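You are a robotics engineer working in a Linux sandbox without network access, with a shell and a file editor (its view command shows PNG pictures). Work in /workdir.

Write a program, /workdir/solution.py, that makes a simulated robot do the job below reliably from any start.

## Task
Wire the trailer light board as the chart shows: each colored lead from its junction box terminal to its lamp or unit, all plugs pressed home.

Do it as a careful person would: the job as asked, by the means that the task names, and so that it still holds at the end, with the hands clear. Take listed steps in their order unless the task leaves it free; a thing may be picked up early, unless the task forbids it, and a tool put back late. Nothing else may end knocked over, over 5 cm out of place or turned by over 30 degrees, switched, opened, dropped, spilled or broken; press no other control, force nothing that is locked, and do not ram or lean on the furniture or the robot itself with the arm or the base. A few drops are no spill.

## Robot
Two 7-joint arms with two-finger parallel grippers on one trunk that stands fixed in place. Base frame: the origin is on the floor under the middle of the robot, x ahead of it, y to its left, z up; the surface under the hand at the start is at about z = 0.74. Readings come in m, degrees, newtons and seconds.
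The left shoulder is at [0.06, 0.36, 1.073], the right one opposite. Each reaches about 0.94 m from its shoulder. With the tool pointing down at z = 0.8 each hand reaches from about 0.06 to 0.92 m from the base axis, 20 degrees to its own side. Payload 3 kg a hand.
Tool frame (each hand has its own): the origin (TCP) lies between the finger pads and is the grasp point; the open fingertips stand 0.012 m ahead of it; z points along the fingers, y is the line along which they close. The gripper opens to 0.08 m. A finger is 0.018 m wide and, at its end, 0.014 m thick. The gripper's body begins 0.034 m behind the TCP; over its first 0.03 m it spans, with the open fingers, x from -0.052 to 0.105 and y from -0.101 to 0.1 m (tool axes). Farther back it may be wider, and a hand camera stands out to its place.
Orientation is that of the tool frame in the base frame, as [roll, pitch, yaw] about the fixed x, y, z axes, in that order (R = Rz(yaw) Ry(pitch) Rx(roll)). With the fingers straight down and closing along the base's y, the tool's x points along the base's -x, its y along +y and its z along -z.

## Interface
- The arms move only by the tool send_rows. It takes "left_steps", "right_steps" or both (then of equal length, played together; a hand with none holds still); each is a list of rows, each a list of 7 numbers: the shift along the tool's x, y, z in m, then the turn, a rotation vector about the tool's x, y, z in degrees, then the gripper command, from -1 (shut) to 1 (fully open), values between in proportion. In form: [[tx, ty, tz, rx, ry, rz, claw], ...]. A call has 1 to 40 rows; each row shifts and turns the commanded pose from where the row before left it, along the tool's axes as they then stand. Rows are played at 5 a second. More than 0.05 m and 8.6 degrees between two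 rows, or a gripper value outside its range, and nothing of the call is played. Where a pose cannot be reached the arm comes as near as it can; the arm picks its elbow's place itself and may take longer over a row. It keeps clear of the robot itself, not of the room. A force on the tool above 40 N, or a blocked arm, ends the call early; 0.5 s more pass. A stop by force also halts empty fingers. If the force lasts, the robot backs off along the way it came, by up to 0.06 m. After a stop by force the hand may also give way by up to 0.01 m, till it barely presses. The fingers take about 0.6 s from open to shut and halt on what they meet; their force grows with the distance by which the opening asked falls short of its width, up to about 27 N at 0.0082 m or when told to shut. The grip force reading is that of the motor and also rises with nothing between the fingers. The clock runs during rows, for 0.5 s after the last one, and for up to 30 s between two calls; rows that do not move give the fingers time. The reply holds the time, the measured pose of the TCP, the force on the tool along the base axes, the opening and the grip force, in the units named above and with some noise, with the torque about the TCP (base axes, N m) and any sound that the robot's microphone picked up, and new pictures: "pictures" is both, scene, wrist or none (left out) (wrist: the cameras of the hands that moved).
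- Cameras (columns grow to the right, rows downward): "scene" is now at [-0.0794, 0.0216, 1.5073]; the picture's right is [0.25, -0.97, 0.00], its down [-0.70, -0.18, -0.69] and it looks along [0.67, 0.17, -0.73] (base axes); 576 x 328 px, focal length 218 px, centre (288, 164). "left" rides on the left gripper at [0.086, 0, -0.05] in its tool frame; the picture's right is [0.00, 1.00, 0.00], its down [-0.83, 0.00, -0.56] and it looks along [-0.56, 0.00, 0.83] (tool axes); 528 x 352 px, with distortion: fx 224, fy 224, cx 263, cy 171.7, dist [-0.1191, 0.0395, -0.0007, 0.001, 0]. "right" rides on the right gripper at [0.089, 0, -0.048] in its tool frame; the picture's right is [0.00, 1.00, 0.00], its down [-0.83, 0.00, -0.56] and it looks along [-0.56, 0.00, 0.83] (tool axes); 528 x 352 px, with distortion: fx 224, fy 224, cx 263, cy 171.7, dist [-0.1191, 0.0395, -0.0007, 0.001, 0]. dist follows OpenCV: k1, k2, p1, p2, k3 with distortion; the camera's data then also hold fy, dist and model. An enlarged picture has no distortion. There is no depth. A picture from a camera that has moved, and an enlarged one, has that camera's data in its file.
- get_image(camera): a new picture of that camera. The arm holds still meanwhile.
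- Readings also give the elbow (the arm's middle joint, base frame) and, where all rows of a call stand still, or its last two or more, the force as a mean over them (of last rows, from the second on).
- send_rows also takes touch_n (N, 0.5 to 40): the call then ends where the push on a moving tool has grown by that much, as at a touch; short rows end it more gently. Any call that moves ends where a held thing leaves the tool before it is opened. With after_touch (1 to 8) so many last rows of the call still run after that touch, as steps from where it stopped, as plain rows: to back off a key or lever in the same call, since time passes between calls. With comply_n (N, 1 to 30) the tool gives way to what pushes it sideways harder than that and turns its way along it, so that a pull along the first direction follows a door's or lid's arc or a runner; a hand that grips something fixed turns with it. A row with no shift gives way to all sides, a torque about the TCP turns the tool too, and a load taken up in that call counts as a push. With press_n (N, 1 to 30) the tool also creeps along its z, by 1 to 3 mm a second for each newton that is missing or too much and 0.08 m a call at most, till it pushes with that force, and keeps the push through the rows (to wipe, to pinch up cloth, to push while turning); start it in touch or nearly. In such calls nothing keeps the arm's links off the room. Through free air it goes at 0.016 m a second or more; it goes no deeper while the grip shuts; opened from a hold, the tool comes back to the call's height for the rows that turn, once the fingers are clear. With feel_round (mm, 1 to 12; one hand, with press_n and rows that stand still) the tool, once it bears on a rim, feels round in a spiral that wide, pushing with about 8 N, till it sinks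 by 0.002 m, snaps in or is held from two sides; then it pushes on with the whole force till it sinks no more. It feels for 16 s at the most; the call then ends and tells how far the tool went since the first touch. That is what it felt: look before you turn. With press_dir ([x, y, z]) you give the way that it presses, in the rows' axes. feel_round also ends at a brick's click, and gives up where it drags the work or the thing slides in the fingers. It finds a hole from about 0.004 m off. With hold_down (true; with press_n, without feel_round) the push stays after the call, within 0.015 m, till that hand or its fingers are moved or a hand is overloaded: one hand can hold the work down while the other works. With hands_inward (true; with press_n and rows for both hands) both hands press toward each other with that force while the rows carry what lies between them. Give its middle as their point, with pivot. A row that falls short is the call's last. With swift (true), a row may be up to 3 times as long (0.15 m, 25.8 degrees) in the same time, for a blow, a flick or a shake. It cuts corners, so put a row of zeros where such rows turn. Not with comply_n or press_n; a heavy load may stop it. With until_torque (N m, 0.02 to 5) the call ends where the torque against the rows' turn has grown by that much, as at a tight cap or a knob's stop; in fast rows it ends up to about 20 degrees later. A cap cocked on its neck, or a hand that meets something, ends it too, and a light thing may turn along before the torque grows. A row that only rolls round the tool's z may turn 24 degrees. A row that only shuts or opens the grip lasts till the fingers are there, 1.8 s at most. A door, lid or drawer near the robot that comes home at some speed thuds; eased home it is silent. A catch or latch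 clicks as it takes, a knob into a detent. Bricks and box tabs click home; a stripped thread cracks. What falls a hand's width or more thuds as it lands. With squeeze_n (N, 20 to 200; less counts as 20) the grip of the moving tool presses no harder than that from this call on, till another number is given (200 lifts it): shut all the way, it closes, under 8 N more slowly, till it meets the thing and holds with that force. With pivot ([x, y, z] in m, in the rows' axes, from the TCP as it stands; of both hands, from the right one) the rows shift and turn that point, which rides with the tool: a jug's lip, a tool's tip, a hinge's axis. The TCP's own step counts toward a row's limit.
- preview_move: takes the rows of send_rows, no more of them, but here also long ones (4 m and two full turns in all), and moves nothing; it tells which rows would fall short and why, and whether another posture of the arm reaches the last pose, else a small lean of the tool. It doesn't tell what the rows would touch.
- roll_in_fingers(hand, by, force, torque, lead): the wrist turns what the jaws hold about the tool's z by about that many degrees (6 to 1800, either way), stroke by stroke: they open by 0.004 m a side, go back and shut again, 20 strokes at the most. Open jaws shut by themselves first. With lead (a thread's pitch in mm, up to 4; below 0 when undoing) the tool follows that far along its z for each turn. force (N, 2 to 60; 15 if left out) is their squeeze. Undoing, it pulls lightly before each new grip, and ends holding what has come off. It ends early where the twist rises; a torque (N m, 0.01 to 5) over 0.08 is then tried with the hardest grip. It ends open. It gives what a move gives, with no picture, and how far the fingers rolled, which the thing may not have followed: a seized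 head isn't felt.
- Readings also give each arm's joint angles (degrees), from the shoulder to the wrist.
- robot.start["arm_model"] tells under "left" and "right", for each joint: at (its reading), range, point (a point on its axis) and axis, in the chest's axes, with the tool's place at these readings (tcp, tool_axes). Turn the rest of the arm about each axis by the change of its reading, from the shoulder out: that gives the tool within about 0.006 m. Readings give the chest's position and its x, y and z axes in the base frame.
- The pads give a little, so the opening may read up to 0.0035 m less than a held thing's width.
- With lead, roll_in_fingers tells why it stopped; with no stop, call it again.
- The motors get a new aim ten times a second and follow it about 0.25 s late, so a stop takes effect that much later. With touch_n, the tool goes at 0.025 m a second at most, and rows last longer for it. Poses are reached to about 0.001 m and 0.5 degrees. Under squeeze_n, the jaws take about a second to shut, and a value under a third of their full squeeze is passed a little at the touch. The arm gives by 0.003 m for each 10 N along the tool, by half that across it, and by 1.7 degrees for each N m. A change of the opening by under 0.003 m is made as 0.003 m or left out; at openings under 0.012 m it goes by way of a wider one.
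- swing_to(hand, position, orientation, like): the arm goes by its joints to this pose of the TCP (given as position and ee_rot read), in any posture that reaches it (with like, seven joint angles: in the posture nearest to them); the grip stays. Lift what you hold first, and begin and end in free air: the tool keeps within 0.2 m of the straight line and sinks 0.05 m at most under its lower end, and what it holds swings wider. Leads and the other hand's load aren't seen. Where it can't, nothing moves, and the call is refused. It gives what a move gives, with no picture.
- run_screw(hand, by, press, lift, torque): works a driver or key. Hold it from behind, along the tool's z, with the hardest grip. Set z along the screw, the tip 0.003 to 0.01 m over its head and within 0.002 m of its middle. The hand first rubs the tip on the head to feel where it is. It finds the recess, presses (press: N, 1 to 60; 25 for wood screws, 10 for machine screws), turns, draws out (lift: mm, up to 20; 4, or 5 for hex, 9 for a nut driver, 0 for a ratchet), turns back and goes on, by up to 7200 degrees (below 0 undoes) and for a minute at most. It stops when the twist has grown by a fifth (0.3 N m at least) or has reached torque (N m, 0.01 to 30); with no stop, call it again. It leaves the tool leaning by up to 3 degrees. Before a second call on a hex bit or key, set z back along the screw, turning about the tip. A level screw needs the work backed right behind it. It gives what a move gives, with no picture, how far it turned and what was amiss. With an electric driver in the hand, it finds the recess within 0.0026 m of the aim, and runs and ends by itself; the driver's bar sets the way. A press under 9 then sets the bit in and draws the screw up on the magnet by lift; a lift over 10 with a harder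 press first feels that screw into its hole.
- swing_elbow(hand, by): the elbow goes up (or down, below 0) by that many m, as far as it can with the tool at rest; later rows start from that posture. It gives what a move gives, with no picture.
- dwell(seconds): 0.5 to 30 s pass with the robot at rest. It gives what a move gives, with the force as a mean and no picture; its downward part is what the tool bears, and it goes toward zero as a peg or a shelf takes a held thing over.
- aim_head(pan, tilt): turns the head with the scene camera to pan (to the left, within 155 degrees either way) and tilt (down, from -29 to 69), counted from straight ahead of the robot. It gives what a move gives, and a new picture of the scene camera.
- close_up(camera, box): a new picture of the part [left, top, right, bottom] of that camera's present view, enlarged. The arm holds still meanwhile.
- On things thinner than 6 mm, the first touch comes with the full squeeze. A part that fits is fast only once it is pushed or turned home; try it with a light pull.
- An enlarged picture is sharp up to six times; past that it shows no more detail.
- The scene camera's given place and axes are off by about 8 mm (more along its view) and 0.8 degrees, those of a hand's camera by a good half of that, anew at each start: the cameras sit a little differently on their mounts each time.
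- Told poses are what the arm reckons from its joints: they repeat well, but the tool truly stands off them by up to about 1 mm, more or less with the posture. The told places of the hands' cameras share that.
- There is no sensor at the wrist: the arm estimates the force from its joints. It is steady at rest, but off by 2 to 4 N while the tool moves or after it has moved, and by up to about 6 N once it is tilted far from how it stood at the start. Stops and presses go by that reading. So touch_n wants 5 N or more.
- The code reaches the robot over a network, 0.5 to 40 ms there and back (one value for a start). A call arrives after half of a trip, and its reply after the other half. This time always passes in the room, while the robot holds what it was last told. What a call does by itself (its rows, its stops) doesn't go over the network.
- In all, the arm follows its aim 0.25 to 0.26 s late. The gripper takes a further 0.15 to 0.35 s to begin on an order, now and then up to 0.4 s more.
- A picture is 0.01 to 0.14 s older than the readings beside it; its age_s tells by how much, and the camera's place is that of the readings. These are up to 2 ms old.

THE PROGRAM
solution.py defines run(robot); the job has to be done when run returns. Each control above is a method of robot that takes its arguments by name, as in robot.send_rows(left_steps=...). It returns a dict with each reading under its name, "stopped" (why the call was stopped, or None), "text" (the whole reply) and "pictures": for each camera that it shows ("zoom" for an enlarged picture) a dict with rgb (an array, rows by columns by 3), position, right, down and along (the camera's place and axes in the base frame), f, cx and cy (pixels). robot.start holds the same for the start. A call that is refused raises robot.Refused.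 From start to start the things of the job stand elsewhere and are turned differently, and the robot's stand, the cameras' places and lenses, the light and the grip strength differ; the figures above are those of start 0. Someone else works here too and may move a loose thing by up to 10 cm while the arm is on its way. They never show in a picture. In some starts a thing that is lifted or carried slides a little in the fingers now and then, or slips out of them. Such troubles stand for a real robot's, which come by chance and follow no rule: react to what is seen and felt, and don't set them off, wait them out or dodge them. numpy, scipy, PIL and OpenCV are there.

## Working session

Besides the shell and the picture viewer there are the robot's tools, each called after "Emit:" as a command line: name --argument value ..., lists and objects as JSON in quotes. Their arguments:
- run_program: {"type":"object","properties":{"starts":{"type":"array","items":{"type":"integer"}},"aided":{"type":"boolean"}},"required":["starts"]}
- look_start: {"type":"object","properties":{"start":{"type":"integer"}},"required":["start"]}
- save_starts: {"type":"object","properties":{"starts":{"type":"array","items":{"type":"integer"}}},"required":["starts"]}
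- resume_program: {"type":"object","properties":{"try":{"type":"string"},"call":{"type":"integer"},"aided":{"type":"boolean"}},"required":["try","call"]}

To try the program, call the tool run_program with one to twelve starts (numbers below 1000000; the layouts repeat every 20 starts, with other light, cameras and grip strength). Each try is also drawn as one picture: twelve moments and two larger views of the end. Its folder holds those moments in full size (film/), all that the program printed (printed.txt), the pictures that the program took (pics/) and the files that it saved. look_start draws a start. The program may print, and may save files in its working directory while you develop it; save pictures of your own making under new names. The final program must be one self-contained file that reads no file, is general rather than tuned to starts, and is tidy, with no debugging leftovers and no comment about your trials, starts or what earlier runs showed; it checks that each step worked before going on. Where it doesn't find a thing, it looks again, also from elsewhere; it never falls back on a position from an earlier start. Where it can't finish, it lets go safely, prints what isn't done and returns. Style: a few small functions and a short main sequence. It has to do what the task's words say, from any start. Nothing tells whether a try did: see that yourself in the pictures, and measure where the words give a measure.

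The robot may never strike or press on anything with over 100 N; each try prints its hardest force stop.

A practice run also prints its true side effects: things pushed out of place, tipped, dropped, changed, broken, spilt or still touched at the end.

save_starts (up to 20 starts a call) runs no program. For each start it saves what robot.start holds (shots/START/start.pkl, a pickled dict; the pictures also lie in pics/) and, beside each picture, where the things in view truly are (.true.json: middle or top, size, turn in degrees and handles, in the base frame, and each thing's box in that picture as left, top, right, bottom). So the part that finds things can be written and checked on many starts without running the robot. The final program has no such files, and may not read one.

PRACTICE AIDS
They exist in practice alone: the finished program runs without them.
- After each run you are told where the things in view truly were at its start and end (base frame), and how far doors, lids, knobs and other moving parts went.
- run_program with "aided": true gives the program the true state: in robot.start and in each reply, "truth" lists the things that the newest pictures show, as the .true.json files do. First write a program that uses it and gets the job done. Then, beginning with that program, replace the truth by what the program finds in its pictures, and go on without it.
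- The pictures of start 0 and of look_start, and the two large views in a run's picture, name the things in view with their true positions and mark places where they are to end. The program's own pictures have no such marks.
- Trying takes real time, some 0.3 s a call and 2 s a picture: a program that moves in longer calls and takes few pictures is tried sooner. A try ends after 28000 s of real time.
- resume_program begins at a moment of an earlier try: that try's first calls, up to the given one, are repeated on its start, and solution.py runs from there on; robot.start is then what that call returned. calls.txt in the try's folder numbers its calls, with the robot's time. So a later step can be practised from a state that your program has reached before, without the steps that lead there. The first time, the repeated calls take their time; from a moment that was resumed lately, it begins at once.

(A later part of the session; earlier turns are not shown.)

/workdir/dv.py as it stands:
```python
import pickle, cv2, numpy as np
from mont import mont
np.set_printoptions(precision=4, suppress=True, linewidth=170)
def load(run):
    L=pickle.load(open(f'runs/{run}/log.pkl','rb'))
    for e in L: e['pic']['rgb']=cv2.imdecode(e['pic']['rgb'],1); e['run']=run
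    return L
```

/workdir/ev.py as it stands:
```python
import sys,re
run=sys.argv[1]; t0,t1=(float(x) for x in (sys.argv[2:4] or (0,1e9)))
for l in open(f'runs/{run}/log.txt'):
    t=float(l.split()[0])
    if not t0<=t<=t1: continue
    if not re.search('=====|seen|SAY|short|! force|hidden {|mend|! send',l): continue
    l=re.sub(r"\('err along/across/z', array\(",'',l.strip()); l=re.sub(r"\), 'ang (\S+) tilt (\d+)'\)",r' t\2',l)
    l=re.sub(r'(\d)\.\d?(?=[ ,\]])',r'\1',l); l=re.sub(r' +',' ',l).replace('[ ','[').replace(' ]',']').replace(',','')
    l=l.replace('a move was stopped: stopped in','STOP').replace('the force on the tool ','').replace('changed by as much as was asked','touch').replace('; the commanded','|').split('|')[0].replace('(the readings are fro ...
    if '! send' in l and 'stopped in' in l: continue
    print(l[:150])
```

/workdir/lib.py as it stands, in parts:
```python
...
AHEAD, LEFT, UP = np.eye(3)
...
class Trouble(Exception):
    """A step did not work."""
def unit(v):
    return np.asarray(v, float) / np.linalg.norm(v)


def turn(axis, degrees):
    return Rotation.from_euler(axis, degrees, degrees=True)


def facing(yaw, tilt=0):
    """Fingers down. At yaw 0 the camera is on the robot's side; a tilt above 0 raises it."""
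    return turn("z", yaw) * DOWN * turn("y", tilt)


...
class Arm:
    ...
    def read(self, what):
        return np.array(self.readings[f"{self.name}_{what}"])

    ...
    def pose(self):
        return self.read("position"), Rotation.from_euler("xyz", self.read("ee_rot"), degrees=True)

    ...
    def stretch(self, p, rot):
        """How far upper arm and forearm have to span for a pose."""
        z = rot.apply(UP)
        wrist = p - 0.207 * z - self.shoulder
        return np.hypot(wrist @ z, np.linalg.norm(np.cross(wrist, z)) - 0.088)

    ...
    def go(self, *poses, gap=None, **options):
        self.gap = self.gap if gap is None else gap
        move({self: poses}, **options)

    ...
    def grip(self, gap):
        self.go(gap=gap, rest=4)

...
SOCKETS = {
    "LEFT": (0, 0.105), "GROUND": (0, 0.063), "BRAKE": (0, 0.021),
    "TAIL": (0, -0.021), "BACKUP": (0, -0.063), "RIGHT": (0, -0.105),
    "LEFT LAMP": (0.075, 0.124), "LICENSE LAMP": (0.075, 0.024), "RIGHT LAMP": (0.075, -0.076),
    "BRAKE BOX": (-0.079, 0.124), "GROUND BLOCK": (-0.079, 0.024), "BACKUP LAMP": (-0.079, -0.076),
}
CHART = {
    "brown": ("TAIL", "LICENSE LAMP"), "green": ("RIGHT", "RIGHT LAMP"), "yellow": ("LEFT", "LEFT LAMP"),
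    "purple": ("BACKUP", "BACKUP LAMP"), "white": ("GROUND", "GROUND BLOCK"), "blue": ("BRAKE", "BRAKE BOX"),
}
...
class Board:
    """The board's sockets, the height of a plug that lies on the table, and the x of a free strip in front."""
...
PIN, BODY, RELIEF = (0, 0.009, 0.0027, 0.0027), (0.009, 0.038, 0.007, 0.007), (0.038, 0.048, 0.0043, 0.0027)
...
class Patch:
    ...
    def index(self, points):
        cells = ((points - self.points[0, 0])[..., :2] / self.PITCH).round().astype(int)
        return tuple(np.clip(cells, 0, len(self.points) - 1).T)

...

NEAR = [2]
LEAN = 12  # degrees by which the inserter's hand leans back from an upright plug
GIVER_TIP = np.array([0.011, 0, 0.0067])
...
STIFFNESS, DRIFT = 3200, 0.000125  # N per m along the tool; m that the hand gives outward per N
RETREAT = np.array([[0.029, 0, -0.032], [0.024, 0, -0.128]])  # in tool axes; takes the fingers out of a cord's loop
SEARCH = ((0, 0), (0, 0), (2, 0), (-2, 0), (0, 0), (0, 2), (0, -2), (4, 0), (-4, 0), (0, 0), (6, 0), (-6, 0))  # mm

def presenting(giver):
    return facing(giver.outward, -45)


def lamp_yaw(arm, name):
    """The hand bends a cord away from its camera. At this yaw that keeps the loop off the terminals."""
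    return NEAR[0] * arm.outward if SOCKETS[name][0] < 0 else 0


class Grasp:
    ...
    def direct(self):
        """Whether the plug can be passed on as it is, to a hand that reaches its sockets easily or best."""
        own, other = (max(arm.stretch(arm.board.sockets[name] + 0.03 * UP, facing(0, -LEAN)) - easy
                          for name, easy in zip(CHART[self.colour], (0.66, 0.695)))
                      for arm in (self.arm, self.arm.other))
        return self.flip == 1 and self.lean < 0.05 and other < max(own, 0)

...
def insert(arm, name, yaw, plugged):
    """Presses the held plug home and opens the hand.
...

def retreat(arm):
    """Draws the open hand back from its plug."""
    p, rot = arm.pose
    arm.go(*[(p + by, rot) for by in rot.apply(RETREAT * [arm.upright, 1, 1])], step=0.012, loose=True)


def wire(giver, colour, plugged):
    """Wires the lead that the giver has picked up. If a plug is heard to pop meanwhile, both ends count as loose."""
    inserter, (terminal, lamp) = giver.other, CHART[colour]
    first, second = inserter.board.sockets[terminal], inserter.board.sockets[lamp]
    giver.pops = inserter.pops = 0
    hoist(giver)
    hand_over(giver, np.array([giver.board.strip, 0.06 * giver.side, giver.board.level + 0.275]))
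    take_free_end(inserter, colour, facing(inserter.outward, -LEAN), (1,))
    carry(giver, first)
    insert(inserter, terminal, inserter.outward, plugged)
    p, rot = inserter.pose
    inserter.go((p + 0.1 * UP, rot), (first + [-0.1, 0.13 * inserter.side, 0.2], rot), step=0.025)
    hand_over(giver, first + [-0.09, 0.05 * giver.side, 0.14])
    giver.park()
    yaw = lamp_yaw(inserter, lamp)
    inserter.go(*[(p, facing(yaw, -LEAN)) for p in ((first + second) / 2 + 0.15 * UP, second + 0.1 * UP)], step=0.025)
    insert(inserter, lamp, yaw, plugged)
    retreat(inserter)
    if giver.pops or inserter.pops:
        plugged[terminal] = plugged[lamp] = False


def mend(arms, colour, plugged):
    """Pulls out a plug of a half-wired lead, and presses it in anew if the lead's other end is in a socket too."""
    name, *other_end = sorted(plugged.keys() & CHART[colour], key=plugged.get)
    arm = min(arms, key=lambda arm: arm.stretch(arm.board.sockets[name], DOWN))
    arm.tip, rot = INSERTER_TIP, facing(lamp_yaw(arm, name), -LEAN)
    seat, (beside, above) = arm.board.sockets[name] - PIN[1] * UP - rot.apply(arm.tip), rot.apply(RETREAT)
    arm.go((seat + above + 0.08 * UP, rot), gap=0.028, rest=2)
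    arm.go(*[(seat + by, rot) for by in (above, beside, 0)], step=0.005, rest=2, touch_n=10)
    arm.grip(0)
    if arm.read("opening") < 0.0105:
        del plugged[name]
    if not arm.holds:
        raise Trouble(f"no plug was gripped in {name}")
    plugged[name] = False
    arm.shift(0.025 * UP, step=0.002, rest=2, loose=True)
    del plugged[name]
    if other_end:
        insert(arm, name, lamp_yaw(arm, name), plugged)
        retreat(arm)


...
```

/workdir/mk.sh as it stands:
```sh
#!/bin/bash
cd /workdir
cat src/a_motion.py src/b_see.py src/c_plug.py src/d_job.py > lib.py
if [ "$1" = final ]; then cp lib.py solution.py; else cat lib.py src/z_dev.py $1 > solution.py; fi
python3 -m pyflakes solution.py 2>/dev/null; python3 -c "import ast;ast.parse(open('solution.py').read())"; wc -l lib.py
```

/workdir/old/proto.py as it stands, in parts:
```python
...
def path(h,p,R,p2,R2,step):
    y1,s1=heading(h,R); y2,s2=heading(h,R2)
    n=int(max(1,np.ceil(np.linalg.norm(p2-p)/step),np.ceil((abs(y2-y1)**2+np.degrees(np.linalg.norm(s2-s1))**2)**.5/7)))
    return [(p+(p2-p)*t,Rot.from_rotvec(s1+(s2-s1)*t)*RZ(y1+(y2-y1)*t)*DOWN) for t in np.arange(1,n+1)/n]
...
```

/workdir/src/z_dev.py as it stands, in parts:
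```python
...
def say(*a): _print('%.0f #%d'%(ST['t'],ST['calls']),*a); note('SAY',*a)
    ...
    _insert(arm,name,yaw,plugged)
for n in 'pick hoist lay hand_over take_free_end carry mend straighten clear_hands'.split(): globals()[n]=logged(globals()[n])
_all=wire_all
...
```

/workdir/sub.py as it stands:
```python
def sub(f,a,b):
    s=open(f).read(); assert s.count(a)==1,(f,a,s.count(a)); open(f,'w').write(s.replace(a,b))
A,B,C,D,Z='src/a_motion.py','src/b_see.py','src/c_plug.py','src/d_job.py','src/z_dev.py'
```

Emit:
run_program --starts '[115,101,107,114,108,119,109,112,116,117,111,100]' --aided true

```text
start 115: the program ran to its end; ended at 748 s after 399 calls; force stops 0; side effects: none; picture: runs/024_start115/film.png
truly, at the start (base frame, m): yellow lead middle [0.516, -0.308, 0.743]; yellow plug middle [0.503, -0.178, 0.747], turned 9.0 degrees; yellow plug middle [0.529, -0.438, 0.747], turned -178.0 degrees; white lead middle [0.485, 0.3, 0.743]; white plug middle [0.513, 0.428, 0.747], turned -12.0 degrees; white plug middle [0.456, 0.173, 0.747], turned 167.0 degrees; blue lead middle [0.491, -0.23, 0.744]; blue plug middle [0.466, -0.102, 0.747], turned 12.0 degrees; blue plug middle [0.515, -0.359, 0.747], turned -159.0 degrees; brown lead middle [0.73, 0.397, 0.743]; brown plug middle [0.711, 0.526, 0.747], turned 9.0 degrees; brown plug middle [0.747, 0.267, 0.747], turned -173.0 degrees; purple lead middle [0.698, -0.305, 0.743]; purple plug middle [0.695, -0.174, 0.747], turned 4.0 degrees; purple plug middle [0.701, -0.436, 0.747], turned 178.0 degrees; green lead middle [0.603, 0.412, 0.743]
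truly, at the end (base frame, m): yellow lead middle [0.515, -0.308, 0.743]; yellow plug middle [0.503, -0.178, 0.747], turned 16.0 degrees; yellow plug middle [0.53, -0.439, 0.747], turned 159.0 degrees; white lead middle [0.614, 0.105, 0.842]; white plug middle [0.655, 0.093, 0.797], turned 10.0 degrees; white plug middle [0.576, 0.054, 0.797], turned -135.0 degrees; blue lead middle [0.601, 0.086, 0.848]; blue plug middle [0.577, 0.155, 0.798], turned -47.0 degrees; blue plug middle [0.655, 0.051, 0.797], turned 170.0 degrees; brown lead middle [0.73, 0.397, 0.743]; brown plug middle [0.711, 0.526, 0.747], turned 9.0 degrees; brown plug middle [0.747, 0.267, 0.747], turned -173.0 degrees; purple lead middle [0.617, -0.071, 0.823]; purple plug middle [0.576, -0.046, 0.797], turned -51.0 degrees; purple plug middle [0.655, -0.034, 0.797], turned 171.0 degrees; green lead middle [0.711, -0.091, 0.838]
0 #0 NEAR [2]
748 #398 wh:r pu:l bl:l gr:r ++++++++ cpu 25

start 101: the program ran to its end; ended at 742 s after 413 calls; force stops 0; side effects: none; picture: runs/024_start101/film.png
truly, at the start (base frame, m): yellow lead middle [0.515, -0.341, 0.743]; yellow plug middle [0.526, -0.211, 0.747], turned -2.0 degrees; yellow plug middle [0.504, -0.472, 0.747], turned 172.0 degrees; white lead middle [0.562, 0.306, 0.743]; white plug middle [0.547, 0.436, 0.747], turned 7.0 degrees; white plug middle [0.576, 0.176, 0.747], turned -174.0 degrees; blue lead middle [0.56, -0.357, 0.743]; blue plug middle [0.568, -0.227, 0.747], turned 0.0 degrees; blue plug middle [0.552, -0.488, 0.747], turned 174.0 degrees; brown lead middle [0.765, 0.251, 0.743]; brown plug middle [0.72, 0.373, 0.747], turned 21.0 degrees; brown plug middle [0.81, 0.128, 0.747], turned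 -160.0 degrees; purple lead middle [0.78, -0.378, 0.743]; purple plug middle [0.752, -0.251, 0.747], turned 15.0 degrees; purple plug middle [0.808, -0.506, 0.747], turned -171.0 degrees; green lead middle [0.637, 0.354, 0.743]
truly, at the end (base frame, m): yellow lead middle [0.515, -0.341, 0.743]; yellow plug middle [0.526, -0.211, 0.747], turned -1.0 degrees; yellow plug middle [0.505, -0.472, 0.747], turned 171.0 degrees; white lead middle [0.622, 0.051, 0.843]; white plug middle [0.655, 0.043, 0.797], turned 9.0 degrees; white plug middle [0.576, 0.004, 0.796], turned 139.0 degrees; blue lead middle [0.611, 0.037, 0.845]; blue plug middle [0.576, 0.104, 0.796], turned 35.0 degrees; blue plug middle [0.655, 0.001, 0.798], turned 176.0 degrees; brown lead middle [0.765, 0.251, 0.743]; brown plug middle [0.72, 0.373, 0.747], turned 21.0 degrees; brown plug middle [0.81, 0.128, 0.747], turned -160.0 degrees; purple lead middle [0.636, -0.112, 0.821]; purple plug middle [0.576, -0.096, 0.796], turned 37.0 degrees; purple plug middle [0.656, -0.083, 0.797], turned 177.0 degrees; green lead middle [0.711, -0.139, 0.837]
0 #0 NEAR [1]
742 #412 pu:l wh:r bl:l gr:r ++++++-++ cpu 25

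start 107: the program ran to its end; ended at 864 s after 469 calls; force stops 0; side effects: none; picture: runs/024_start107/film.png
truly, at the start (base frame, m): yellow lead middle [0.64, -0.255, 0.743]; yellow plug middle [0.64, -0.124, 0.747], turned 3.0 degrees; yellow plug middle [0.64, -0.386, 0.747], turned 176.0 degrees; white lead middle [0.472, 0.28, 0.743]; white plug middle [0.465, 0.411, 0.747], turned 3.0 degrees; white plug middle [0.478, 0.149, 0.747], turned -178.0 degrees; blue lead middle [0.492, -0.196, 0.743]; blue plug middle [0.444, -0.075, 0.747], turned 25.0 degrees; blue plug middle [0.541, -0.318, 0.747], turned -161.0 degrees; brown lead middle [0.715, 0.457, 0.743]; brown plug middle [0.693, 0.586, 0.747], turned 10.0 degrees; brown plug middle [0.735, 0.328, 0.747], turned -172.0 degrees; purple lead middle [0.732, -0.296, 0.743]; purple plug middle [0.702, -0.169, 0.747], turned 17.0 degrees; purple plug middle [0.763, -0.423, 0.747], turned -170.0 degrees; green lead middle [0.613, 0.455, 0.743]
truly, at the end (base frame, m): yellow lead middle [0.64, -0.255, 0.743]; yellow plug middle [0.64, -0.124, 0.747], turned 3.0 degrees; yellow plug middle [0.64, -0.386, 0.747], turned 176.0 degrees; white lead middle [0.638, 0.1, 0.839]; white plug middle [0.576, 0.104, 0.797], turned 46.0 degrees; white plug middle [0.655, 0.143, 0.797], turned -176.0 degrees; blue lead middle [0.606, 0.135, 0.828]; blue plug middle [0.576, 0.203, 0.796], turned 31.0 degrees; blue plug middle [0.654, 0.101, 0.797], turned 171.0 degrees; brown lead middle [0.715, 0.457, 0.743]; brown plug middle [0.693, 0.586, 0.747], turned 10.0 degrees; brown plug middle [0.735, 0.328, 0.747], turned -172.0 degrees; purple lead middle [0.634, -0.015, 0.825]; purple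 plug middle [0.576, 0.004, 0.798], turned 35.0 degrees; purple plug middle [0.655, 0.017, 0.796], turned 179.0 degrees; green lead middle [0.71, -0.041, 0.835]
0 #0 NEAR [1]
864 #468 bl:l wh:l pu:l gr:r ++++++++ cpu 33

start 114: the program ran to its end; ended at 738 s after 392 calls; force stops 0; side effects: none; picture: runs/024_start114/film.png
truly, at the start (base frame, m): yellow lead middle [0.629, -0.394, 0.743]; yellow plug middle [0.633, -0.263, 0.747], turned 2.0 degrees; yellow plug middle [0.627, -0.525, 0.747], turned 175.0 degrees; white lead middle [0.475, 0.297, 0.743]; white plug middle [0.505, 0.424, 0.747], turned -13.0 degrees; white plug middle [0.443, 0.17, 0.747], turned 166.0 degrees; blue lead middle [0.531, -0.318, 0.743]; blue plug middle [0.475, -0.199, 0.747], turned 28.0 degrees; blue plug middle [0.586, -0.436, 0.747], turned -157.0 degrees; brown lead middle [0.743, 0.245, 0.743]; brown plug middle [0.688, 0.364, 0.747], turned 21.0 degrees; brown plug middle [0.798, 0.126, 0.747], turned -156.0 degrees; purple lead middle [0.699, -0.392, 0.743]; purple plug middle [0.683, -0.262, 0.747], turned 10.0 degrees; purple plug middle [0.715, -0.522, 0.747], turned -176.0 degrees; green lead middle [0.69, 0.316, 0.743]
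truly, at the end (base frame, m): yellow lead middle [0.629, -0.394, 0.743]; yellow plug middle [0.633, -0.263, 0.747], turned 2.0 degrees; yellow plug middle [0.627, -0.525, 0.747], turned 175.0 degrees; white lead middle [0.615, 0.055, 0.844]; white plug middle [0.655, 0.043, 0.798], turned 10.0 degrees; white plug middle [0.577, 0.004, 0.797], turned -136.0 degrees; blue lead middle [0.599, 0.034, 0.845]; blue plug middle [0.576, 0.104, 0.797], turned -62.0 degrees; blue plug middle [0.655, 0.001, 0.798], turned 176.0 degrees; brown lead middle [0.715, 0.24, 0.747]; brown plug middle [0.643, 0.349, 0.747], turned 30.0 degrees; brown plug middle [0.789, 0.132, 0.747], turned -143.0 degrees; purple lead middle [0.617, -0.121, 0.824]; purple plug middle [0.576, -0.097, 0.797], turned -55.0 degrees; purple plug middle [0.655, -0.084, 0.796], turned 177.0 degrees; green lead middle [0.711, -0.139, 0.845]
0 #0 NEAR [2]
738 #391 wh:r bl:l pu:l gr:r ++++++++ cpu 25

start 108: the program ran to its end; ended at 810 s after 432 calls; force stops 0; side effects: none; picture: runs/024_start108/film.png
truly, at the start (base frame, m): yellow lead middle [0.686, -0.285, 0.743]; yellow plug middle [0.729, -0.161, 0.747], turned -16.0 degrees; yellow plug middle [0.644, -0.409, 0.747], turned 158.0 degrees; white lead middle [0.555, 0.445, 0.743]; white plug middle [0.541, 0.575, 0.747], turned 6.0 degrees; white plug middle [0.568, 0.314, 0.747], turned -175.0 degrees; blue lead middle [0.495, -0.21, 0.743]; blue plug middle [0.457, -0.085, 0.747], turned 20.0 degrees; blue plug middle [0.532, -0.335, 0.747], turned -166.0 degrees; brown lead middle [0.683, 0.425, 0.743]; brown plug middle [0.679, 0.556, 0.747], turned 2.0 degrees; brown plug middle [0.686, 0.294, 0.747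], turned -179.0 degrees; purple lead middle [0.787, -0.269, 0.743]; purple plug middle [0.81, -0.14, 0.747], turned -7.0 degrees; purple plug middle [0.764, -0.398, 0.747], turned 166.0 degrees; green lead middle [0.617, 0.429, 0.743]
truly, at the end (base frame, m): yellow lead middle [0.686, -0.285, 0.743]; yellow plug middle [0.729, -0.161, 0.747], turned -16.0 degrees; yellow plug middle [0.644, -0.409, 0.747], turned 158.0 degrees; white lead middle [0.622, 0.094, 0.84]; white plug middle [0.575, 0.104, 0.797], turned -37.0 degrees; white plug middle [0.655, 0.143, 0.798], turned -174.0 degrees; blue lead middle [0.596, 0.13, 0.833]; blue plug middle [0.576, 0.203, 0.798], turned -48.0 degrees; blue plug middle [0.654, 0.101, 0.797], turned 175.0 degrees; brown lead middle [0.683, 0.425, 0.743]; brown plug middle [0.679, 0.556, 0.747], turned 2.0 degrees; brown plug middle [0.686, 0.294, 0.747], turned -179.0 degrees; purple lead middle [0.616, -0.022, 0.824]; purple plug middle [0.576, 0.004, 0.797], turned -54.0 degrees; purple plug middle [0.655, 0.016, 0.797], turned 174.0 degrees; green lead middle [0.71, -0.039, 0.84]
0 #0 NEAR [2]
810 #431 bl:l pu:l wh:l gr:r ++++++++ cpu 28

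start 119: the program ran to its end; ended at 813 s after 448 calls; force stops 0; side effects: none; picture: runs/024_start119/film.png
truly, at the start (base frame, m): yellow lead middle [0.546, -0.246, 0.743]; yellow plug middle [0.562, -0.116, 0.747], turned -4.0 degrees; yellow plug middle [0.531, -0.376, 0.747], turned 170.0 degrees; white lead middle [0.49, 0.425, 0.743]; white plug middle [0.527, 0.299, 0.747], turned -164.0 degrees; blue lead middle [0.592, -0.265, 0.743]; blue plug middle [0.599, -0.135, 0.747], turned 0.0 degrees; blue plug middle [0.586, -0.396, 0.747], turned 175.0 degrees; brown lead middle [0.783, 0.427, 0.743]; brown plug middle [0.796, 0.557, 0.747], turned -5.0 degrees; brown plug middle [0.77, 0.297, 0.747], turned 173.0 degrees; purple lead middle [0.712, -0.264, 0.743]; purple plug middle [0.687, -0.136, 0.747], turned 14.0 degrees; purple plug middle [0.738, -0.392, 0.747], turned -172.0 degrees; green lead middle [0.702, 0.429, 0.743]; green plug middle [0.677, 0.557, 0.747], turned 12.0 degrees
truly, at the end (base frame, m): yellow lead middle [0.546, -0.246, 0.743]; yellow plug middle [0.562, -0.116, 0.747], turned -4.0 degrees; yellow plug middle [0.531, -0.376, 0.747], turned 169.0 degrees; white lead middle [0.642, 0.103, 0.844]; white plug middle [0.577, 0.104, 0.797], turned 51.0 degrees; white plug middle [0.655, 0.143, 0.797], turned -172.0 degrees; blue lead middle [0.609, 0.136, 0.847]; blue plug middle [0.576, 0.203, 0.797], turned 31.0 degrees; blue plug middle [0.655, 0.101, 0.796], turned 176.0 degrees; brown lead middle [0.783, 0.427, 0.743]; brown plug middle [0.796, 0.557, 0.747], turned -5.0 degrees; brown plug middle [0.77, 0.297, 0.747], turned 173.0 degrees; purple lead middle [0.637, -0.012, 0.821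]; purple plug middle [0.576, 0.004, 0.796], turned 35.0 degrees; purple plug middle [0.655, 0.017, 0.798], turned 177.0 degrees; green lead middle [0.711, -0.04, 0.838]
0 #0 NEAR [1]
813 #447 pu:l wh:l bl:l gr:r ++++++-++ cpu 31

start 109: the program ran to its end; ended at 784 s after 427 calls; force stops 2, the hardest at 53 N; side effects: none; picture: runs/024_start109/film.png
truly, at the start (base frame, m): yellow lead middle [0.641, -0.195, 0.743]; yellow plug middle [0.647, -0.064, 0.747], turned 1.0 degrees; yellow plug middle [0.636, -0.325, 0.747], turned 174.0 degrees; white lead middle [0.5, 0.356, 0.743]; white plug middle [0.53, 0.483, 0.747], turned -13.0 degrees; white plug middle [0.47, 0.228, 0.747], turned 166.0 degrees; blue lead middle [0.495, -0.084, 0.743]; blue plug middle [0.487, 0.046, 0.747], turned 7.0 degrees; blue plug middle [0.504, -0.214, 0.747], turned -179.0 degrees; brown lead middle [0.762, 0.473, 0.743]; brown plug middle [0.796, 0.599, 0.747], turned -14.0 degrees; brown plug middle [0.728, 0.346, 0.747], turned 164.0 degrees; purple lead middle [0.726, -0.198, 0.743]; purple plug middle [0.716, -0.068, 0.747], turned 8.0 degrees; purple plug middle [0.736, -0.329, 0.747], turned -179.0 degrees; green lead middle [0.566, 0.498, 0.743]
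truly, at the end (base frame, m): yellow lead middle [0.641, -0.195, 0.743]; yellow plug middle [0.647, -0.064, 0.747], turned 1.0 degrees; yellow plug middle [0.636, -0.325, 0.747], turned 174.0 degrees; white lead middle [0.634, 0.149, 0.846]; white plug middle [0.576, 0.154, 0.797], turned 4.0 degrees; white plug middle [0.655, 0.193, 0.796], turned -176.0 degrees; blue lead middle [0.614, 0.192, 0.86]; blue plug middle [0.577, 0.253, 0.797], turned -9.0 degrees; blue plug middle [0.655, 0.151, 0.797], turned 174.0 degrees; brown lead middle [0.762, 0.473, 0.743]; brown plug middle [0.796, 0.599, 0.747], turned -14.0 degrees; brown plug middle [0.728, 0.346, 0.747], turned 164.0 degrees; purple lead middle [0.632, 0.032, 0.824]; purple plug middle [0.576, 0.054, 0.798], turned -9.0 degrees; purple plug middle [0.656, 0.066, 0.797], turned 174.0 degrees; green lead middle [0.712, 0.01, 0.836]
0 #0 NEAR [1.5]
784 #426 bl:l pu:l wh:l gr:r ++++++++ cpu 29

start 112: the program ran to its end; ended at 849 s after 473 calls; force stops 0; side effects: none; picture: runs/024_start112/film.png
truly, at the start (base frame, m): yellow lead middle [0.643, -0.264, 0.743]; yellow plug middle [0.649, -0.133, 0.747], turned 0.0 degrees; yellow plug middle [0.637, -0.395, 0.747], turned 174.0 degrees; white lead middle [0.472, 0.394, 0.743]; white plug middle [0.427, 0.517, 0.747], turned 21.0 degrees; white plug middle [0.516, 0.271, 0.747], turned -161.0 degrees; blue lead middle [0.591, -0.285, 0.743]; blue plug middle [0.587, -0.154, 0.747], turned 5.0 degrees; blue plug middle [0.596, -0.415, 0.747], turned 179.0 degrees; brown lead middle [0.727, 0.423, 0.743]; brown plug middle [0.717, 0.553, 0.747], turned 5.0 degrees; brown plug middle [0.736, 0.292, 0.747], turned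 -177.0 degrees; purple lead middle [0.7, -0.253, 0.743]; purple plug middle [0.726, -0.125, 0.747], turned -8.0 degrees; purple plug middle [0.674, -0.382, 0.747], turned 165.0 degrees; green lead middle [0.532, 0.427, 0.743]
truly, at the end (base frame, m): yellow lead middle [0.643, -0.264, 0.743]; yellow plug middle [0.649, -0.133, 0.747], turned 1.0 degrees; yellow plug middle [0.637, -0.395, 0.747], turned 173.0 degrees; white lead middle [0.639, 0.103, 0.826]; white plug middle [0.576, 0.104, 0.797], turned 49.0 degrees; white plug middle [0.655, 0.143, 0.796], turned -174.0 degrees; blue lead middle [0.611, 0.138, 0.845]; blue plug middle [0.576, 0.204, 0.797], turned 35.0 degrees; blue plug middle [0.655, 0.101, 0.796], turned 176.0 degrees; brown lead middle [0.727, 0.423, 0.743]; brown plug middle [0.717, 0.553, 0.747], turned 5.0 degrees; brown plug middle [0.736, 0.292, 0.747], turned -177.0 degrees; purple lead middle [0.628, -0.009, 0.818]; purple plug middle [0.576, 0.004, 0.797], turned 32.0 degrees; purple plug middle [0.655, 0.016, 0.798], turned 177.0 degrees; green lead middle [0.71, -0.04, 0.844]
0 #0 NEAR [1]
849 #472 pu:l wh:l bl:l gr:r ++++++--++ cpu 31

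start 116: the program ran to its end; ended at 823 s after 445 calls; force stops 0; side effects: none; picture: runs/024_start116/film.png
truly, at the start (base frame, m): yellow lead middle [0.692, -0.294, 0.743]; yellow plug middle [0.692, -0.164, 0.747], turned 3.0 degrees; yellow plug middle [0.694, -0.425, 0.747], turned 177.0 degrees; white lead middle [0.559, 0.27, 0.743]; white plug middle [0.615, 0.388, 0.747], turned -25.0 degrees; white plug middle [0.502, 0.152, 0.747], turned 154.0 degrees; blue lead middle [0.514, -0.175, 0.743]; blue plug middle [0.527, -0.045, 0.747], turned -2.0 degrees; blue plug middle [0.501, -0.305, 0.747], turned 172.0 degrees; brown lead middle [0.796, 0.374, 0.743]; brown plug middle [0.794, 0.505, 0.747], turned 1.0 degrees; brown plug middle [0.797, 0.243, 0.747], turned 180.0 degrees; purple lead middle [0.812, -0.268, 0.743]; purple plug middle [0.865, -0.148, 0.747], turned -21.0 degrees; purple plug middle [0.759, -0.388, 0.747], turned 153.0 degrees; green lead middle [0.725, 0.398, 0.743]
truly, at the end (base frame, m): yellow lead middle [0.692, -0.294, 0.743]; yellow plug middle [0.692, -0.164, 0.747], turned 3.0 degrees; yellow plug middle [0.694, -0.425, 0.747], turned 177.0 degrees; white lead middle [0.689, 0.054, 0.845]; white plug middle [0.626, 0.054, 0.797], turned 56.0 degrees; white plug middle [0.705, 0.093, 0.797], turned -174.0 degrees; blue lead middle [0.656, 0.085, 0.829]; blue plug middle [0.626, 0.153, 0.797], turned 30.0 degrees; blue plug middle [0.704, 0.051, 0.797], turned 169.0 degrees; brown lead middle [0.796, 0.374, 0.743]; brown plug middle [0.794, 0.505, 0.747], turned 1.0 degrees; brown plug middle [0.797, 0.243, 0.747], turned 180.0 degrees; purple lead middle [0.686, -0.063, 0.822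]; purple plug middle [0.626, -0.046, 0.797], turned 32.0 degrees; purple plug middle [0.706, -0.033, 0.797], turned 174.0 degrees; green lead middle [0.761, -0.089, 0.836]
0 #0 NEAR [1]
823 #444 bl:l wh:l pu:l gr:r ++++++-++ cpu 30

start 117: the program ran to its end; ended at 863 s after 466 calls; force stops 0; side effects: none; picture: runs/024_start117/film.png
truly, at the start (base frame, m): yellow lead middle [0.737, -0.237, 0.743]; yellow plug middle [0.74, -0.106, 0.747], turned 1.0 degrees; yellow plug middle [0.733, -0.368, 0.747], turned 175.0 degrees; white lead middle [0.615, 0.472, 0.743]; white plug middle [0.661, 0.595, 0.747], turned -20.0 degrees; white plug middle [0.568, 0.35, 0.747], turned 158.0 degrees; blue lead middle [0.666, -0.226, 0.743]; blue plug middle [0.686, -0.097, 0.747], turned -6.0 degrees; blue plug middle [0.646, -0.355, 0.747], turned 169.0 degrees; brown lead middle [0.816, 0.494, 0.743]; brown plug middle [0.792, 0.622, 0.747], turned 11.0 degrees; brown plug middle [0.838, 0.365, 0.747], turned -171.0 degrees; purple lead middle [0.844, -0.212, 0.743]; purple plug middle [0.846, -0.082, 0.747], turned 2.0 degrees; purple plug middle [0.842, -0.343, 0.747], turned 176.0 degrees; green lead middle [0.718, 0.5, 0.743]
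truly, at the end (base frame, m): yellow lead middle [0.737, -0.237, 0.743]; yellow plug middle [0.74, -0.106, 0.747], turned 1.0 degrees; yellow plug middle [0.733, -0.368, 0.747], turned 175.0 degrees; white lead middle [0.721, 0.144, 0.841]; white plug middle [0.675, 0.154, 0.797], turned -61.0 degrees; white plug middle [0.755, 0.193, 0.797], turned -158.0 degrees; blue lead middle [0.696, 0.181, 0.832]; blue plug middle [0.676, 0.253, 0.797], turned -58.0 degrees; blue plug middle [0.755, 0.151, 0.796], turned 175.0 degrees; brown lead middle [0.816, 0.494, 0.743]; brown plug middle [0.792, 0.622, 0.747], turned 11.0 degrees; brown plug middle [0.838, 0.365, 0.747], turned -171.0 degrees; purple lead middle [0.717, 0.029, 0.824]; purple plug middle [0.676, 0.054, 0.797], turned -58.0 degrees; purple plug middle [0.755, 0.066, 0.798], turned -179.0 degrees; green lead middle [0.799, 0.071, 0.828]
0 #0 NEAR [2]
863 #465 bl:l pu:l wh:l gr:l ++++++++ cpu 32

start 111: the program ran to its end; ended at 863 s after 461 calls; force stops 0; side effects: none; picture: runs/024_start111/film.png
truly, at the start (base frame, m): yellow lead middle [0.815, -0.161, 0.743]; yellow plug middle [0.816, -0.031, 0.747], turned 3.0 degrees; yellow plug middle [0.815, -0.292, 0.747], turned 176.0 degrees; white lead middle [0.56, 0.408, 0.743]; white plug middle [0.593, 0.535, 0.747], turned -14.0 degrees; white plug middle [0.526, 0.282, 0.747], turned 164.0 degrees; blue lead middle [0.648, -0.148, 0.743]; blue plug middle [0.687, -0.024, 0.747], turned -14.0 degrees; blue plug middle [0.609, -0.273, 0.747], turned 160.0 degrees; brown lead middle [0.838, 0.537, 0.743]; brown plug middle [0.812, 0.665, 0.747], turned 12.0 degrees; brown plug middle [0.863, 0.409, 0.747],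 turned -169.0 degrees; purple lead middle [0.757, -0.146, 0.743]; purple plug middle [0.754, -0.015, 0.747], turned 4.0 degrees; purple plug middle [0.76, -0.277, 0.747], turned 178.0 degrees; green lead middle [0.642, 0.511, 0.743]
truly, at the end (base frame, m): yellow lead middle [0.815, -0.161, 0.743]; yellow plug middle [0.816, -0.031, 0.747], turned 3.0 degrees; yellow plug middle [0.815, -0.292, 0.747], turned 176.0 degrees; white lead middle [0.734, 0.199, 0.846]; white plug middle [0.676, 0.204, 0.798], turned 2.0 degrees; white plug middle [0.755, 0.243, 0.797], turned -168.0 degrees; blue lead middle [0.706, 0.236, 0.847]; blue plug middle [0.676, 0.304, 0.798], turned -16.0 degrees; blue plug middle [0.755, 0.202, 0.797], turned 177.0 degrees; brown lead middle [0.838, 0.537, 0.743]; brown plug middle [0.812, 0.665, 0.747], turned 12.0 degrees; brown plug middle [0.863, 0.409, 0.747], turned -169.0 degrees; purple lead middle [0.73, 0.082, 0.82]; purple plug middle [0.676, 0.104, 0.797], turned -13.0 degrees; purple plug middle [0.755, 0.116, 0.797], turned -178.0 degrees; green lead middle [0.799, 0.122, 0.829]
0 #0 NEAR [1.5]
863 #460 bl:l pu:l wh:l gr:l ++++++++ cpu 32

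start 100: the program ran to its end; ended at 854 s after 458 calls; force stops 0; side effects: none; picture: runs/024_start100/film.png
truly, at the start (base frame, m): yellow lead middle [0.65, -0.148, 0.743]; yellow plug middle [0.653, -0.017, 0.747], turned 2.0 degrees; yellow plug middle [0.647, -0.278, 0.747], turned 175.0 degrees; white lead middle [0.493, 0.504, 0.743]; white plug middle [0.486, 0.635, 0.747], turned 4.0 degrees; white plug middle [0.499, 0.373, 0.747], turned -178.0 degrees; blue lead middle [0.525, -0.095, 0.743]; blue plug middle [0.496, 0.032, 0.747], turned 16.0 degrees; blue plug middle [0.555, -0.222, 0.747], turned -170.0 degrees; brown lead middle [0.734, 0.503, 0.743]; brown plug middle [0.732, 0.633, 0.747], turned 1.0 degrees; brown plug middle [0.734, 0.372, 0.747], turned 180.0 degrees; purple lead middle [0.739, -0.164, 0.743]; purple plug middle [0.762, -0.035, 0.747], turned -7.0 degrees; purple plug middle [0.717, -0.293, 0.747], turned 167.0 degrees; green lead middle [0.633, 0.559, 0.743]
truly, at the end (base frame, m): yellow lead middle [0.65, -0.148, 0.743]; yellow plug middle [0.653, -0.017, 0.747], turned 2.0 degrees; yellow plug middle [0.647, -0.278, 0.747], turned 175.0 degrees; white lead middle [0.635, 0.198, 0.826]; white plug middle [0.576, 0.204, 0.796], turned 1.0 degrees; white plug middle [0.655, 0.243, 0.797], turned -171.0 degrees; blue lead middle [0.605, 0.235, 0.846]; blue plug middle [0.576, 0.304, 0.797], turned -17.0 degrees; blue plug middle [0.655, 0.201, 0.797], turned 175.0 degrees; brown lead middle [0.734, 0.503, 0.743]; brown plug middle [0.732, 0.633, 0.747], turned 1.0 degrees; brown plug middle [0.734, 0.372, 0.747], turned 180.0 degrees; purple lead middle [0.63, 0.08, 0.821]; purple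 plug middle [0.577, 0.104, 0.798], turned -19.0 degrees; purple plug middle [0.655, 0.116, 0.798], turned 175.0 degrees; green lead middle [0.7, 0.12, 0.829]
0 #0 NEAR [1.5]
854 #457 pu:l wh:l bl:l gr:l ++++++++ cpu 34
```

```bash
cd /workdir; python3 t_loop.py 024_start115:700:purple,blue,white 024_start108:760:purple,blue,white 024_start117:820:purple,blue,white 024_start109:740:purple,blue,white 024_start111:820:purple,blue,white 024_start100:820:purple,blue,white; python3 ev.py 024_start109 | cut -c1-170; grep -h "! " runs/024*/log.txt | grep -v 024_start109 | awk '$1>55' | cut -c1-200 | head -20
```

```text
0 #0 SAY NEAR [1]
61 #44 ===== blue right [-150 -345 -35] flip 1 lean 0 direct
72 #47 seen near [503 -214 747] dir -86 [0 -0 0] t90
116 #62 seen laid [444 62 747] dir -101 [-0 0  0] t90
119 #64 seen near [443 62 747] dir -100 [-0 -0 0] t90
230 #133 ===== purple right [80 -459 -35] flip 1 lean 0 direct
239 #136 seen near [735 -328 747] dir -85 [-0 -0 0] t90
286 #151 seen laid [448 64 747] dir -99 [0 -0 0] t90
288 #153 seen near [448 65 747] dir -99 [-0 -0 0] t90
398 #221 ===== white left [-125 351 -35] flip 1 lean 0 relay
406 #224 seen near [529 482 746] dir 76 [-0 0  -0] t90
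466 #258 ===== white right [-272 -183 -35] flip 1 lean 0 direct
473 #261 seen near [383 -53 747] dir -84 [-0 -0 0] t90
517 #276 seen laid [443 62 747] dir -107 [-0 -0 -0] t87
519 #278 seen near [443 62 747] dir -107 [-0 -0 -0] t87
597 #320 ! force left [-1 3 -37] [608 189 911]
597 #320 ! short left [-4 -0 -17] [-12 22 28 115 0 52 -119]
598 #322 ! force left [-1 3 -37] [607 189 912]
600 #323 ! force left [-1 3 -36] [607 189 912]
600 #324 ! force left [-0 1 -15] [610 192 908]
600 #324 ! short left [-36 -31 -122] [-11 23 27 114 -0 53 -119]
602 #325 ! short left [175 -293 -133] [-12 19 26 118 1 52 -112]
627 #347 ===== green left [-149 486 -35] flip 1 lean 0 direct
634 #350 seen near [505 615 746] dir 116
679 #365 seen laid [460 -67 746] dir 93
682 #367 seen near [461 -68 746] dir 92
784 #426 SAY bl:l pu:l wh:l gr:r ++++++++ cpu 29
597 #320   ! force left [ -1.3   3.  -37.8] [608.  189.7 911.7]
597 #320   ! short left [ -4.5  -0.2 -17.2] [ -12.    22.3   28.1  115.6    0.3   52.3 -119.7]
598 #322   ! force left [ -1.3   3.3 -37.4] [607.6 189.5 912. ]
600 #323   ! force left [ -1.2   3.2 -36.7] [607.7 189.5 912.1]
600 #324   ! send_rows stopped in row 2 (left hand): the force on the tool passed its limit at 50 N (the readings are from after the stop); the commanded pose is now the measured one ['stopped in row 
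600 #324   ! force left [ -0.1   1.1 -15.9] [610.3 192.4 908.7]
600 #324   ! short left [ -36.5  -31.9 -122.7] [ -11.9   23.4   27.8  114.3   -0.1   53.5 -119.8]
602 #325   ! send_rows stopped in row 3 (left hand): the force on the tool passed its limit at 53 N (the readings are from after the stop); the commanded pose is now the measured one ['stopped in row 
602 #325   ! short left [ 175.8 -293.  -133.6] [ -12.2   19.5   26.7  118.3    1.6   52.6 -112.4]
724 #394   ! short right [-2.1  0.6 -8.1] [  2.3  37.7  28.5 100.7  -9.3  40.9 -58.3]
748 #412   ! short right [-2.7  1.4 -7.4] [  2.   37.7  28.8 100.6  -9.   41.2 -58.8]
548 #290   ! send_rows None ['left hand out of reach, approached as far as the arm can: row 7 (row 7: the arm is stretched; short by 0.007 m and 0.0 degrees)']
548 #290   ! short left [-12.1   1.6 -70.2] [  26.6   65.6   28.2   30.3  -17.9   97.2 -139.5]
731 #391   ! short right [-0.4 -1.  -8.3] [  2.8  40.1  22.4  93.9  -4.6  44.6 -66.9]
373 #201   ! send_rows None ['left hand out of reach, approached as far as the arm can: row 4 (row 4: the arm is stretched; short by 0.01 m and 0.0 degrees)']
373 #201   ! short left [-22.2  -0.1 -99.8] [  16.    69.1   23.9   26.9  -17.    97.3 -153. ]
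609 #329   ! send_rows None ['left hand out of reach, approached as far as the arm can: row 12 (row 12: the arm is stretched; short by 0.01 m and 0.0 degrees)']
609 #329   ! short left [ -3.8   0.1 -19.7] [   9.3   61.9   20.3   27.6  -14.1  103.7 -160.7]
722 #393   ! short right [-1.  -0.1 -8.2] [  3.4  37.3  27.1 100.6  -7.5  41.1 -59.5]
```

View /workdir/view/a.png

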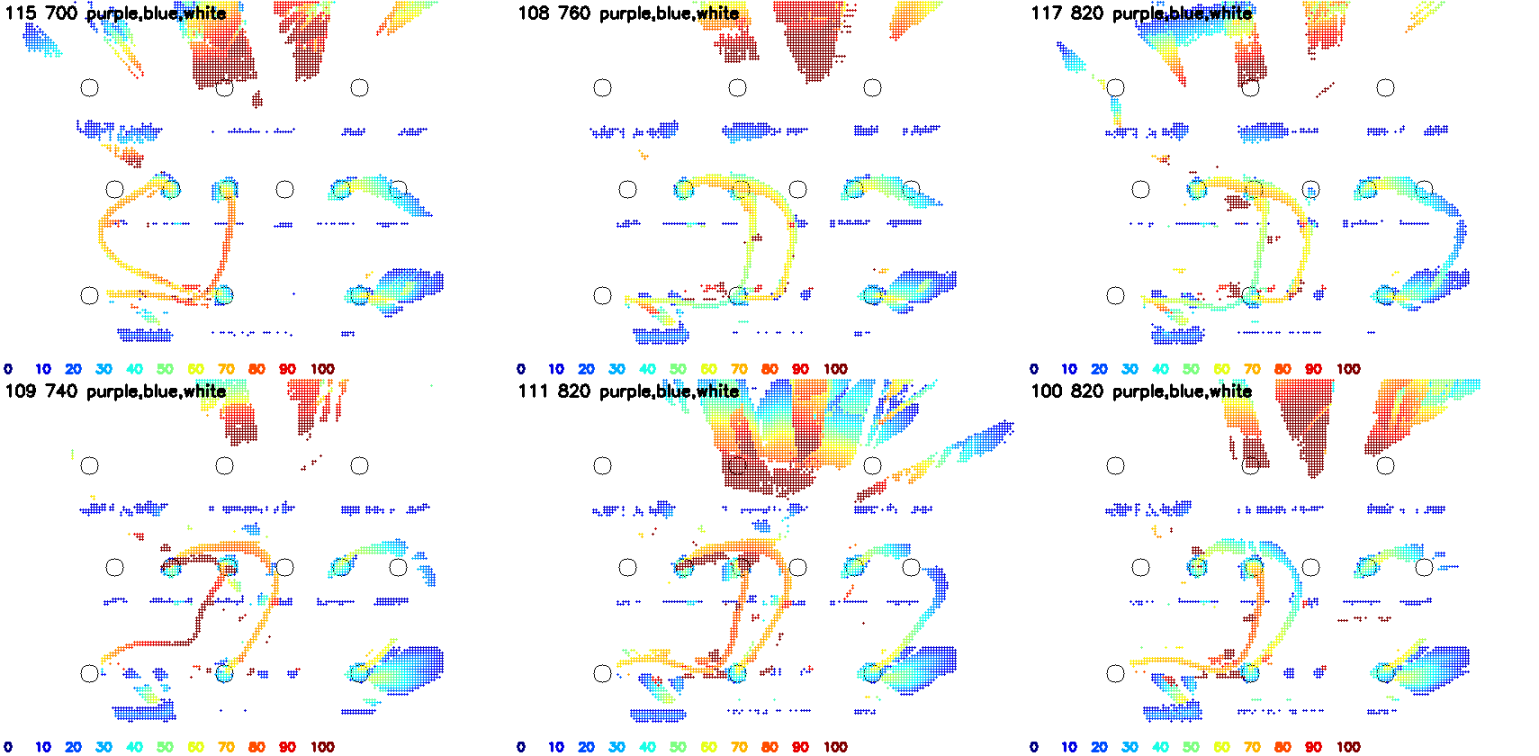

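```bash
cd /workdir; cat > e_tmp.py <<'E'
from sub import *
sub(D,'''RETREAT = np.array([[0.029, 0, -0.032], [0.024, 0, -0.128]])  # in tool axes; takes the fingers out of a cord's loop
''','''ASIDE = 0.035  # m that take the fingers out of a cord's loop
''')
s=open(D).read(); i=s.index('def retreat'); j=s.index('def wire(')
s=s[:i]+'''def retreat(arm, aside):
    """Lifts the open hand, first a little toward its camera. If a cord holds it back, it tries other ways out."""
    p, rot = arm.pose
    way, arm.tip = unit(rot.apply(AHEAD) * [1, 1, 0]), np.zeros(3)
    for by in [aside * way, *turn("z", [180, 90, -90]).apply(ASIDE * way)]:
        with suppress(Trouble):
            arm.go((p + by + 0.03 * UP, rot), (p + by + 0.12 * UP, rot), step=0.005, loose=True, touch_n=8)
            return
        arm.go((np.r_[arm.pose[0][:2], p[2] + 0.03], rot), step=0.01, loose=True)
        arm.grip(0.06)
    raise Trouble(f"the {arm.name} hand is caught")


'''+s[j:]
open(D,'w').write(s)
sub(D,'''    p, rot = inserter.pose
    inserter.go((p + 0.1 * UP, rot), (first + [-0.1, 0.13 * inserter.side, 0.2], rot), step=0.025)
''','''    retreat(inserter, 0)
    inserter.go((first + [-0.1, 0.13 * inserter.side, 0.2], inserter.pose[1]), step=0.025)
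    if second[0] < first[0] and PULL[0]:
        giver.go((first + [-0.165, 0, 0.1], presenting(giver)), step=0.015, rest=2)
''')
sub(D,'''    retreat(inserter)
''','''    retreat(inserter, ASIDE)
''')
sub(D,'''    seat, (beside, above) = arm.board.sockets[name] - PIN[1] * UP - rot.apply(arm.tip), rot.apply(RETREAT)
    arm.go((seat + above + 0.08 * UP, rot), gap=0.028, rest=2)
    arm.go(*[(seat + by, rot) for by in (above, beside, 0)], step=0.005, rest=2, touch_n=10)
''','''    seat = arm.board.sockets[name] - PIN[1] * UP - rot.apply(arm.tip)
    beside = seat + rot.apply([0.029, 0, -0.032])
    arm.go((beside + 0.17 * UP, rot), gap=0.028, rest=2)
    arm.go((beside, rot), (seat, rot), step=0.005, rest=2, touch_n=10)
''')
sub(D,'''        retreat(arm)


''','''        retreat(arm, ASIDE)


''')
sub(D,'''                retreat(arm)
''','''                retreat(arm, ASIDE * arm.upright)
''')
sub(D,'''    return NEAR[0] * arm.outward if SOCKETS[name][0] < 0 else 0
''','''    return NEAR[0] * arm.outward if SOCKETS[name][0] < 0 and SOCKETS[name][1] * arm.side < 0.1 else 0
''')
sub(D,'NEAR = [2]\n','NEAR, PULL = [1.5], [1]\n')
sub(Z,'mend straighten clear_hands','mend straighten clear_hands retreat')
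E
python3 e_tmp.py; cat > src/x_loop.py <<'E'

# experiment: adverse order, with variants
CAP[0]=1500
_u=unwired
def unwired(p): return [c for c in 'purple white blue yellow brown green'.split() if c in _u(p)]
_r2=run
def run(robot):
    n=int(np.sum(robot.start['pictures']['scene']['rgb'],dtype=np.int64)); NEAR[0],PULL[0]=((1.5,1),(2,1),(1.5,1),(1,1))[n%4]; say('NEAR',NEAR,PULL)
    _r2(robot)
E
./mk.sh src/x_loop.py; python3 - <<'E'
import sys; sys.path.insert(0,'/workdir')
from lib import *
print(turn("z", [180, 90, -90]).apply(ASIDE*AHEAD))
for B in ((.755,.13),(.755,.18),(.705,.03),(.655,-.02)):
  bd=Board(np.r_[B,.782,0])
  for n in('left','right'):
    a=Arm(None,{},n)
    print(B,n,[ (k[:3],[round(a.stretch(bd.sockets[k]+0.15*UP+facing(f*a.outward).apply([ASIDE,0,0]),facing(f*a.outward,-12)),3) for f in(0,1.5,2)]) for k in ('BRAKE BOX','GROUND BLOCK','BACKUP LAMP')])
E
```

```text
765 lib.py
[[-3.50000000e-02  4.28626380e-18  0.00000000e+00]
 [ 7.77156117e-18  3.50000000e-02  0.00000000e+00]
 [ 7.77156117e-18 -3.50000000e-02  0.00000000e+00]]
(0.755, 0.13) left [('BRA', [np.float64(0.464), np.float64(0.59), np.float64(0.621)]), ('GRO', [np.float64(0.492), np.float64(0.605), np.float64(0.643)]), ('BAC', [np.float64(0.534), np.float64(0.633), np.float64(0.677)])]
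(0.755, 0.13) right [('BRA', [np.float64(0.731), np.float64(0.788), np.float64(0.843)]), ('GRO', [np.float64(0.659), np.float64(0.728), np.float64(0.781)]), ('BAC', [np.float64(0.594), np.float64(0.677), np.float64(0.726)])]
(0.755, 0.18) left [('BRA', [np.float64(0.457), np.float64(0.589), np.float64(0.615)]), ('GRO', [np.float64(0.476), np.float64(0.596), np.float64(0.63)]), ('BAC', [np.float64(0.511), np.float64(0.617), np.float64(0.658)])]
(0.755, 0.18) right [('BRA', [np.float64(0.769), np.float64(0.821), np.float64(0.877)]), ('GRO', [np.float64(0.694), np.float64(0.757), np.float64(0.811)]), ('BAC', [np.float64(0.625), np.float64(0.701), np.float64(0.752)])]
(0.705, 0.03) left [('BRA', [np.float64(0.446), np.float64(0.556), np.float64(0.595)]), ('GRO', [np.float64(0.492), np.float64(0.586), np.float64(0.631)]), ('BAC', [np.float64(0.55), np.float64(0.629), np.float64(0.679)])]
(0.705, 0.03) right [('BRA', [np.float64(0.624), np.float64(0.687), np.float64(0.741)]), ('GRO', [np.float64(0.555), np.float64(0.633), np.float64(0.683)]), ('BAC', [np.float64(0.496), np.float64(0.589), np.float64(0.635)])]
(0.655, -0.02) left [('BRA', [np.float64(0.423), np.float64(0.522), np.float64(0.566)]), ('GRO', [np.float64(0.48), np.float64(0.562), np.float64(0.611)]), ('BAC', [np.float64(0.547), np.float64(0.613), np.float64(0.666)])]
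(0.655, -0.02) right [('BRA', [np.float64(0.553), np.float64(0.618), np.float64(0.671)]), ('GRO', [np.float64(0.485), np.float64(0.565), np.float64(0.615)]), ('BAC', [np.float64(0.427), np.float64(0.525), np.float64(0.569)])]
```

```bash
cd /workdir; cat > e_tmp.py <<'E'
from sub import *
sub(D,'''        own, other = (max(arm.stretch(arm.board.sockets[name] + 0.03 * UP, facing(0, -LEAN)) - easy
                          for name, easy in zip(CHART[self.colour], (0.66, 0.695)))
                      for arm in (self.arm, self.arm.other))
''','''        own, other = (max(arm.stretch(arm.board.sockets[name] + 0.03 * UP, facing(lamp_yaw(arm, name), -LEAN))
                          - (0.695 if SOCKETS[name][0] > 0 else 0.66) for name in CHART[self.colour])
                      for arm in (self.arm, self.arm.other))
''')
E
python3 e_tmp.py; ./mk.sh src/x_loop.py
```

```text
765 lib.py
```

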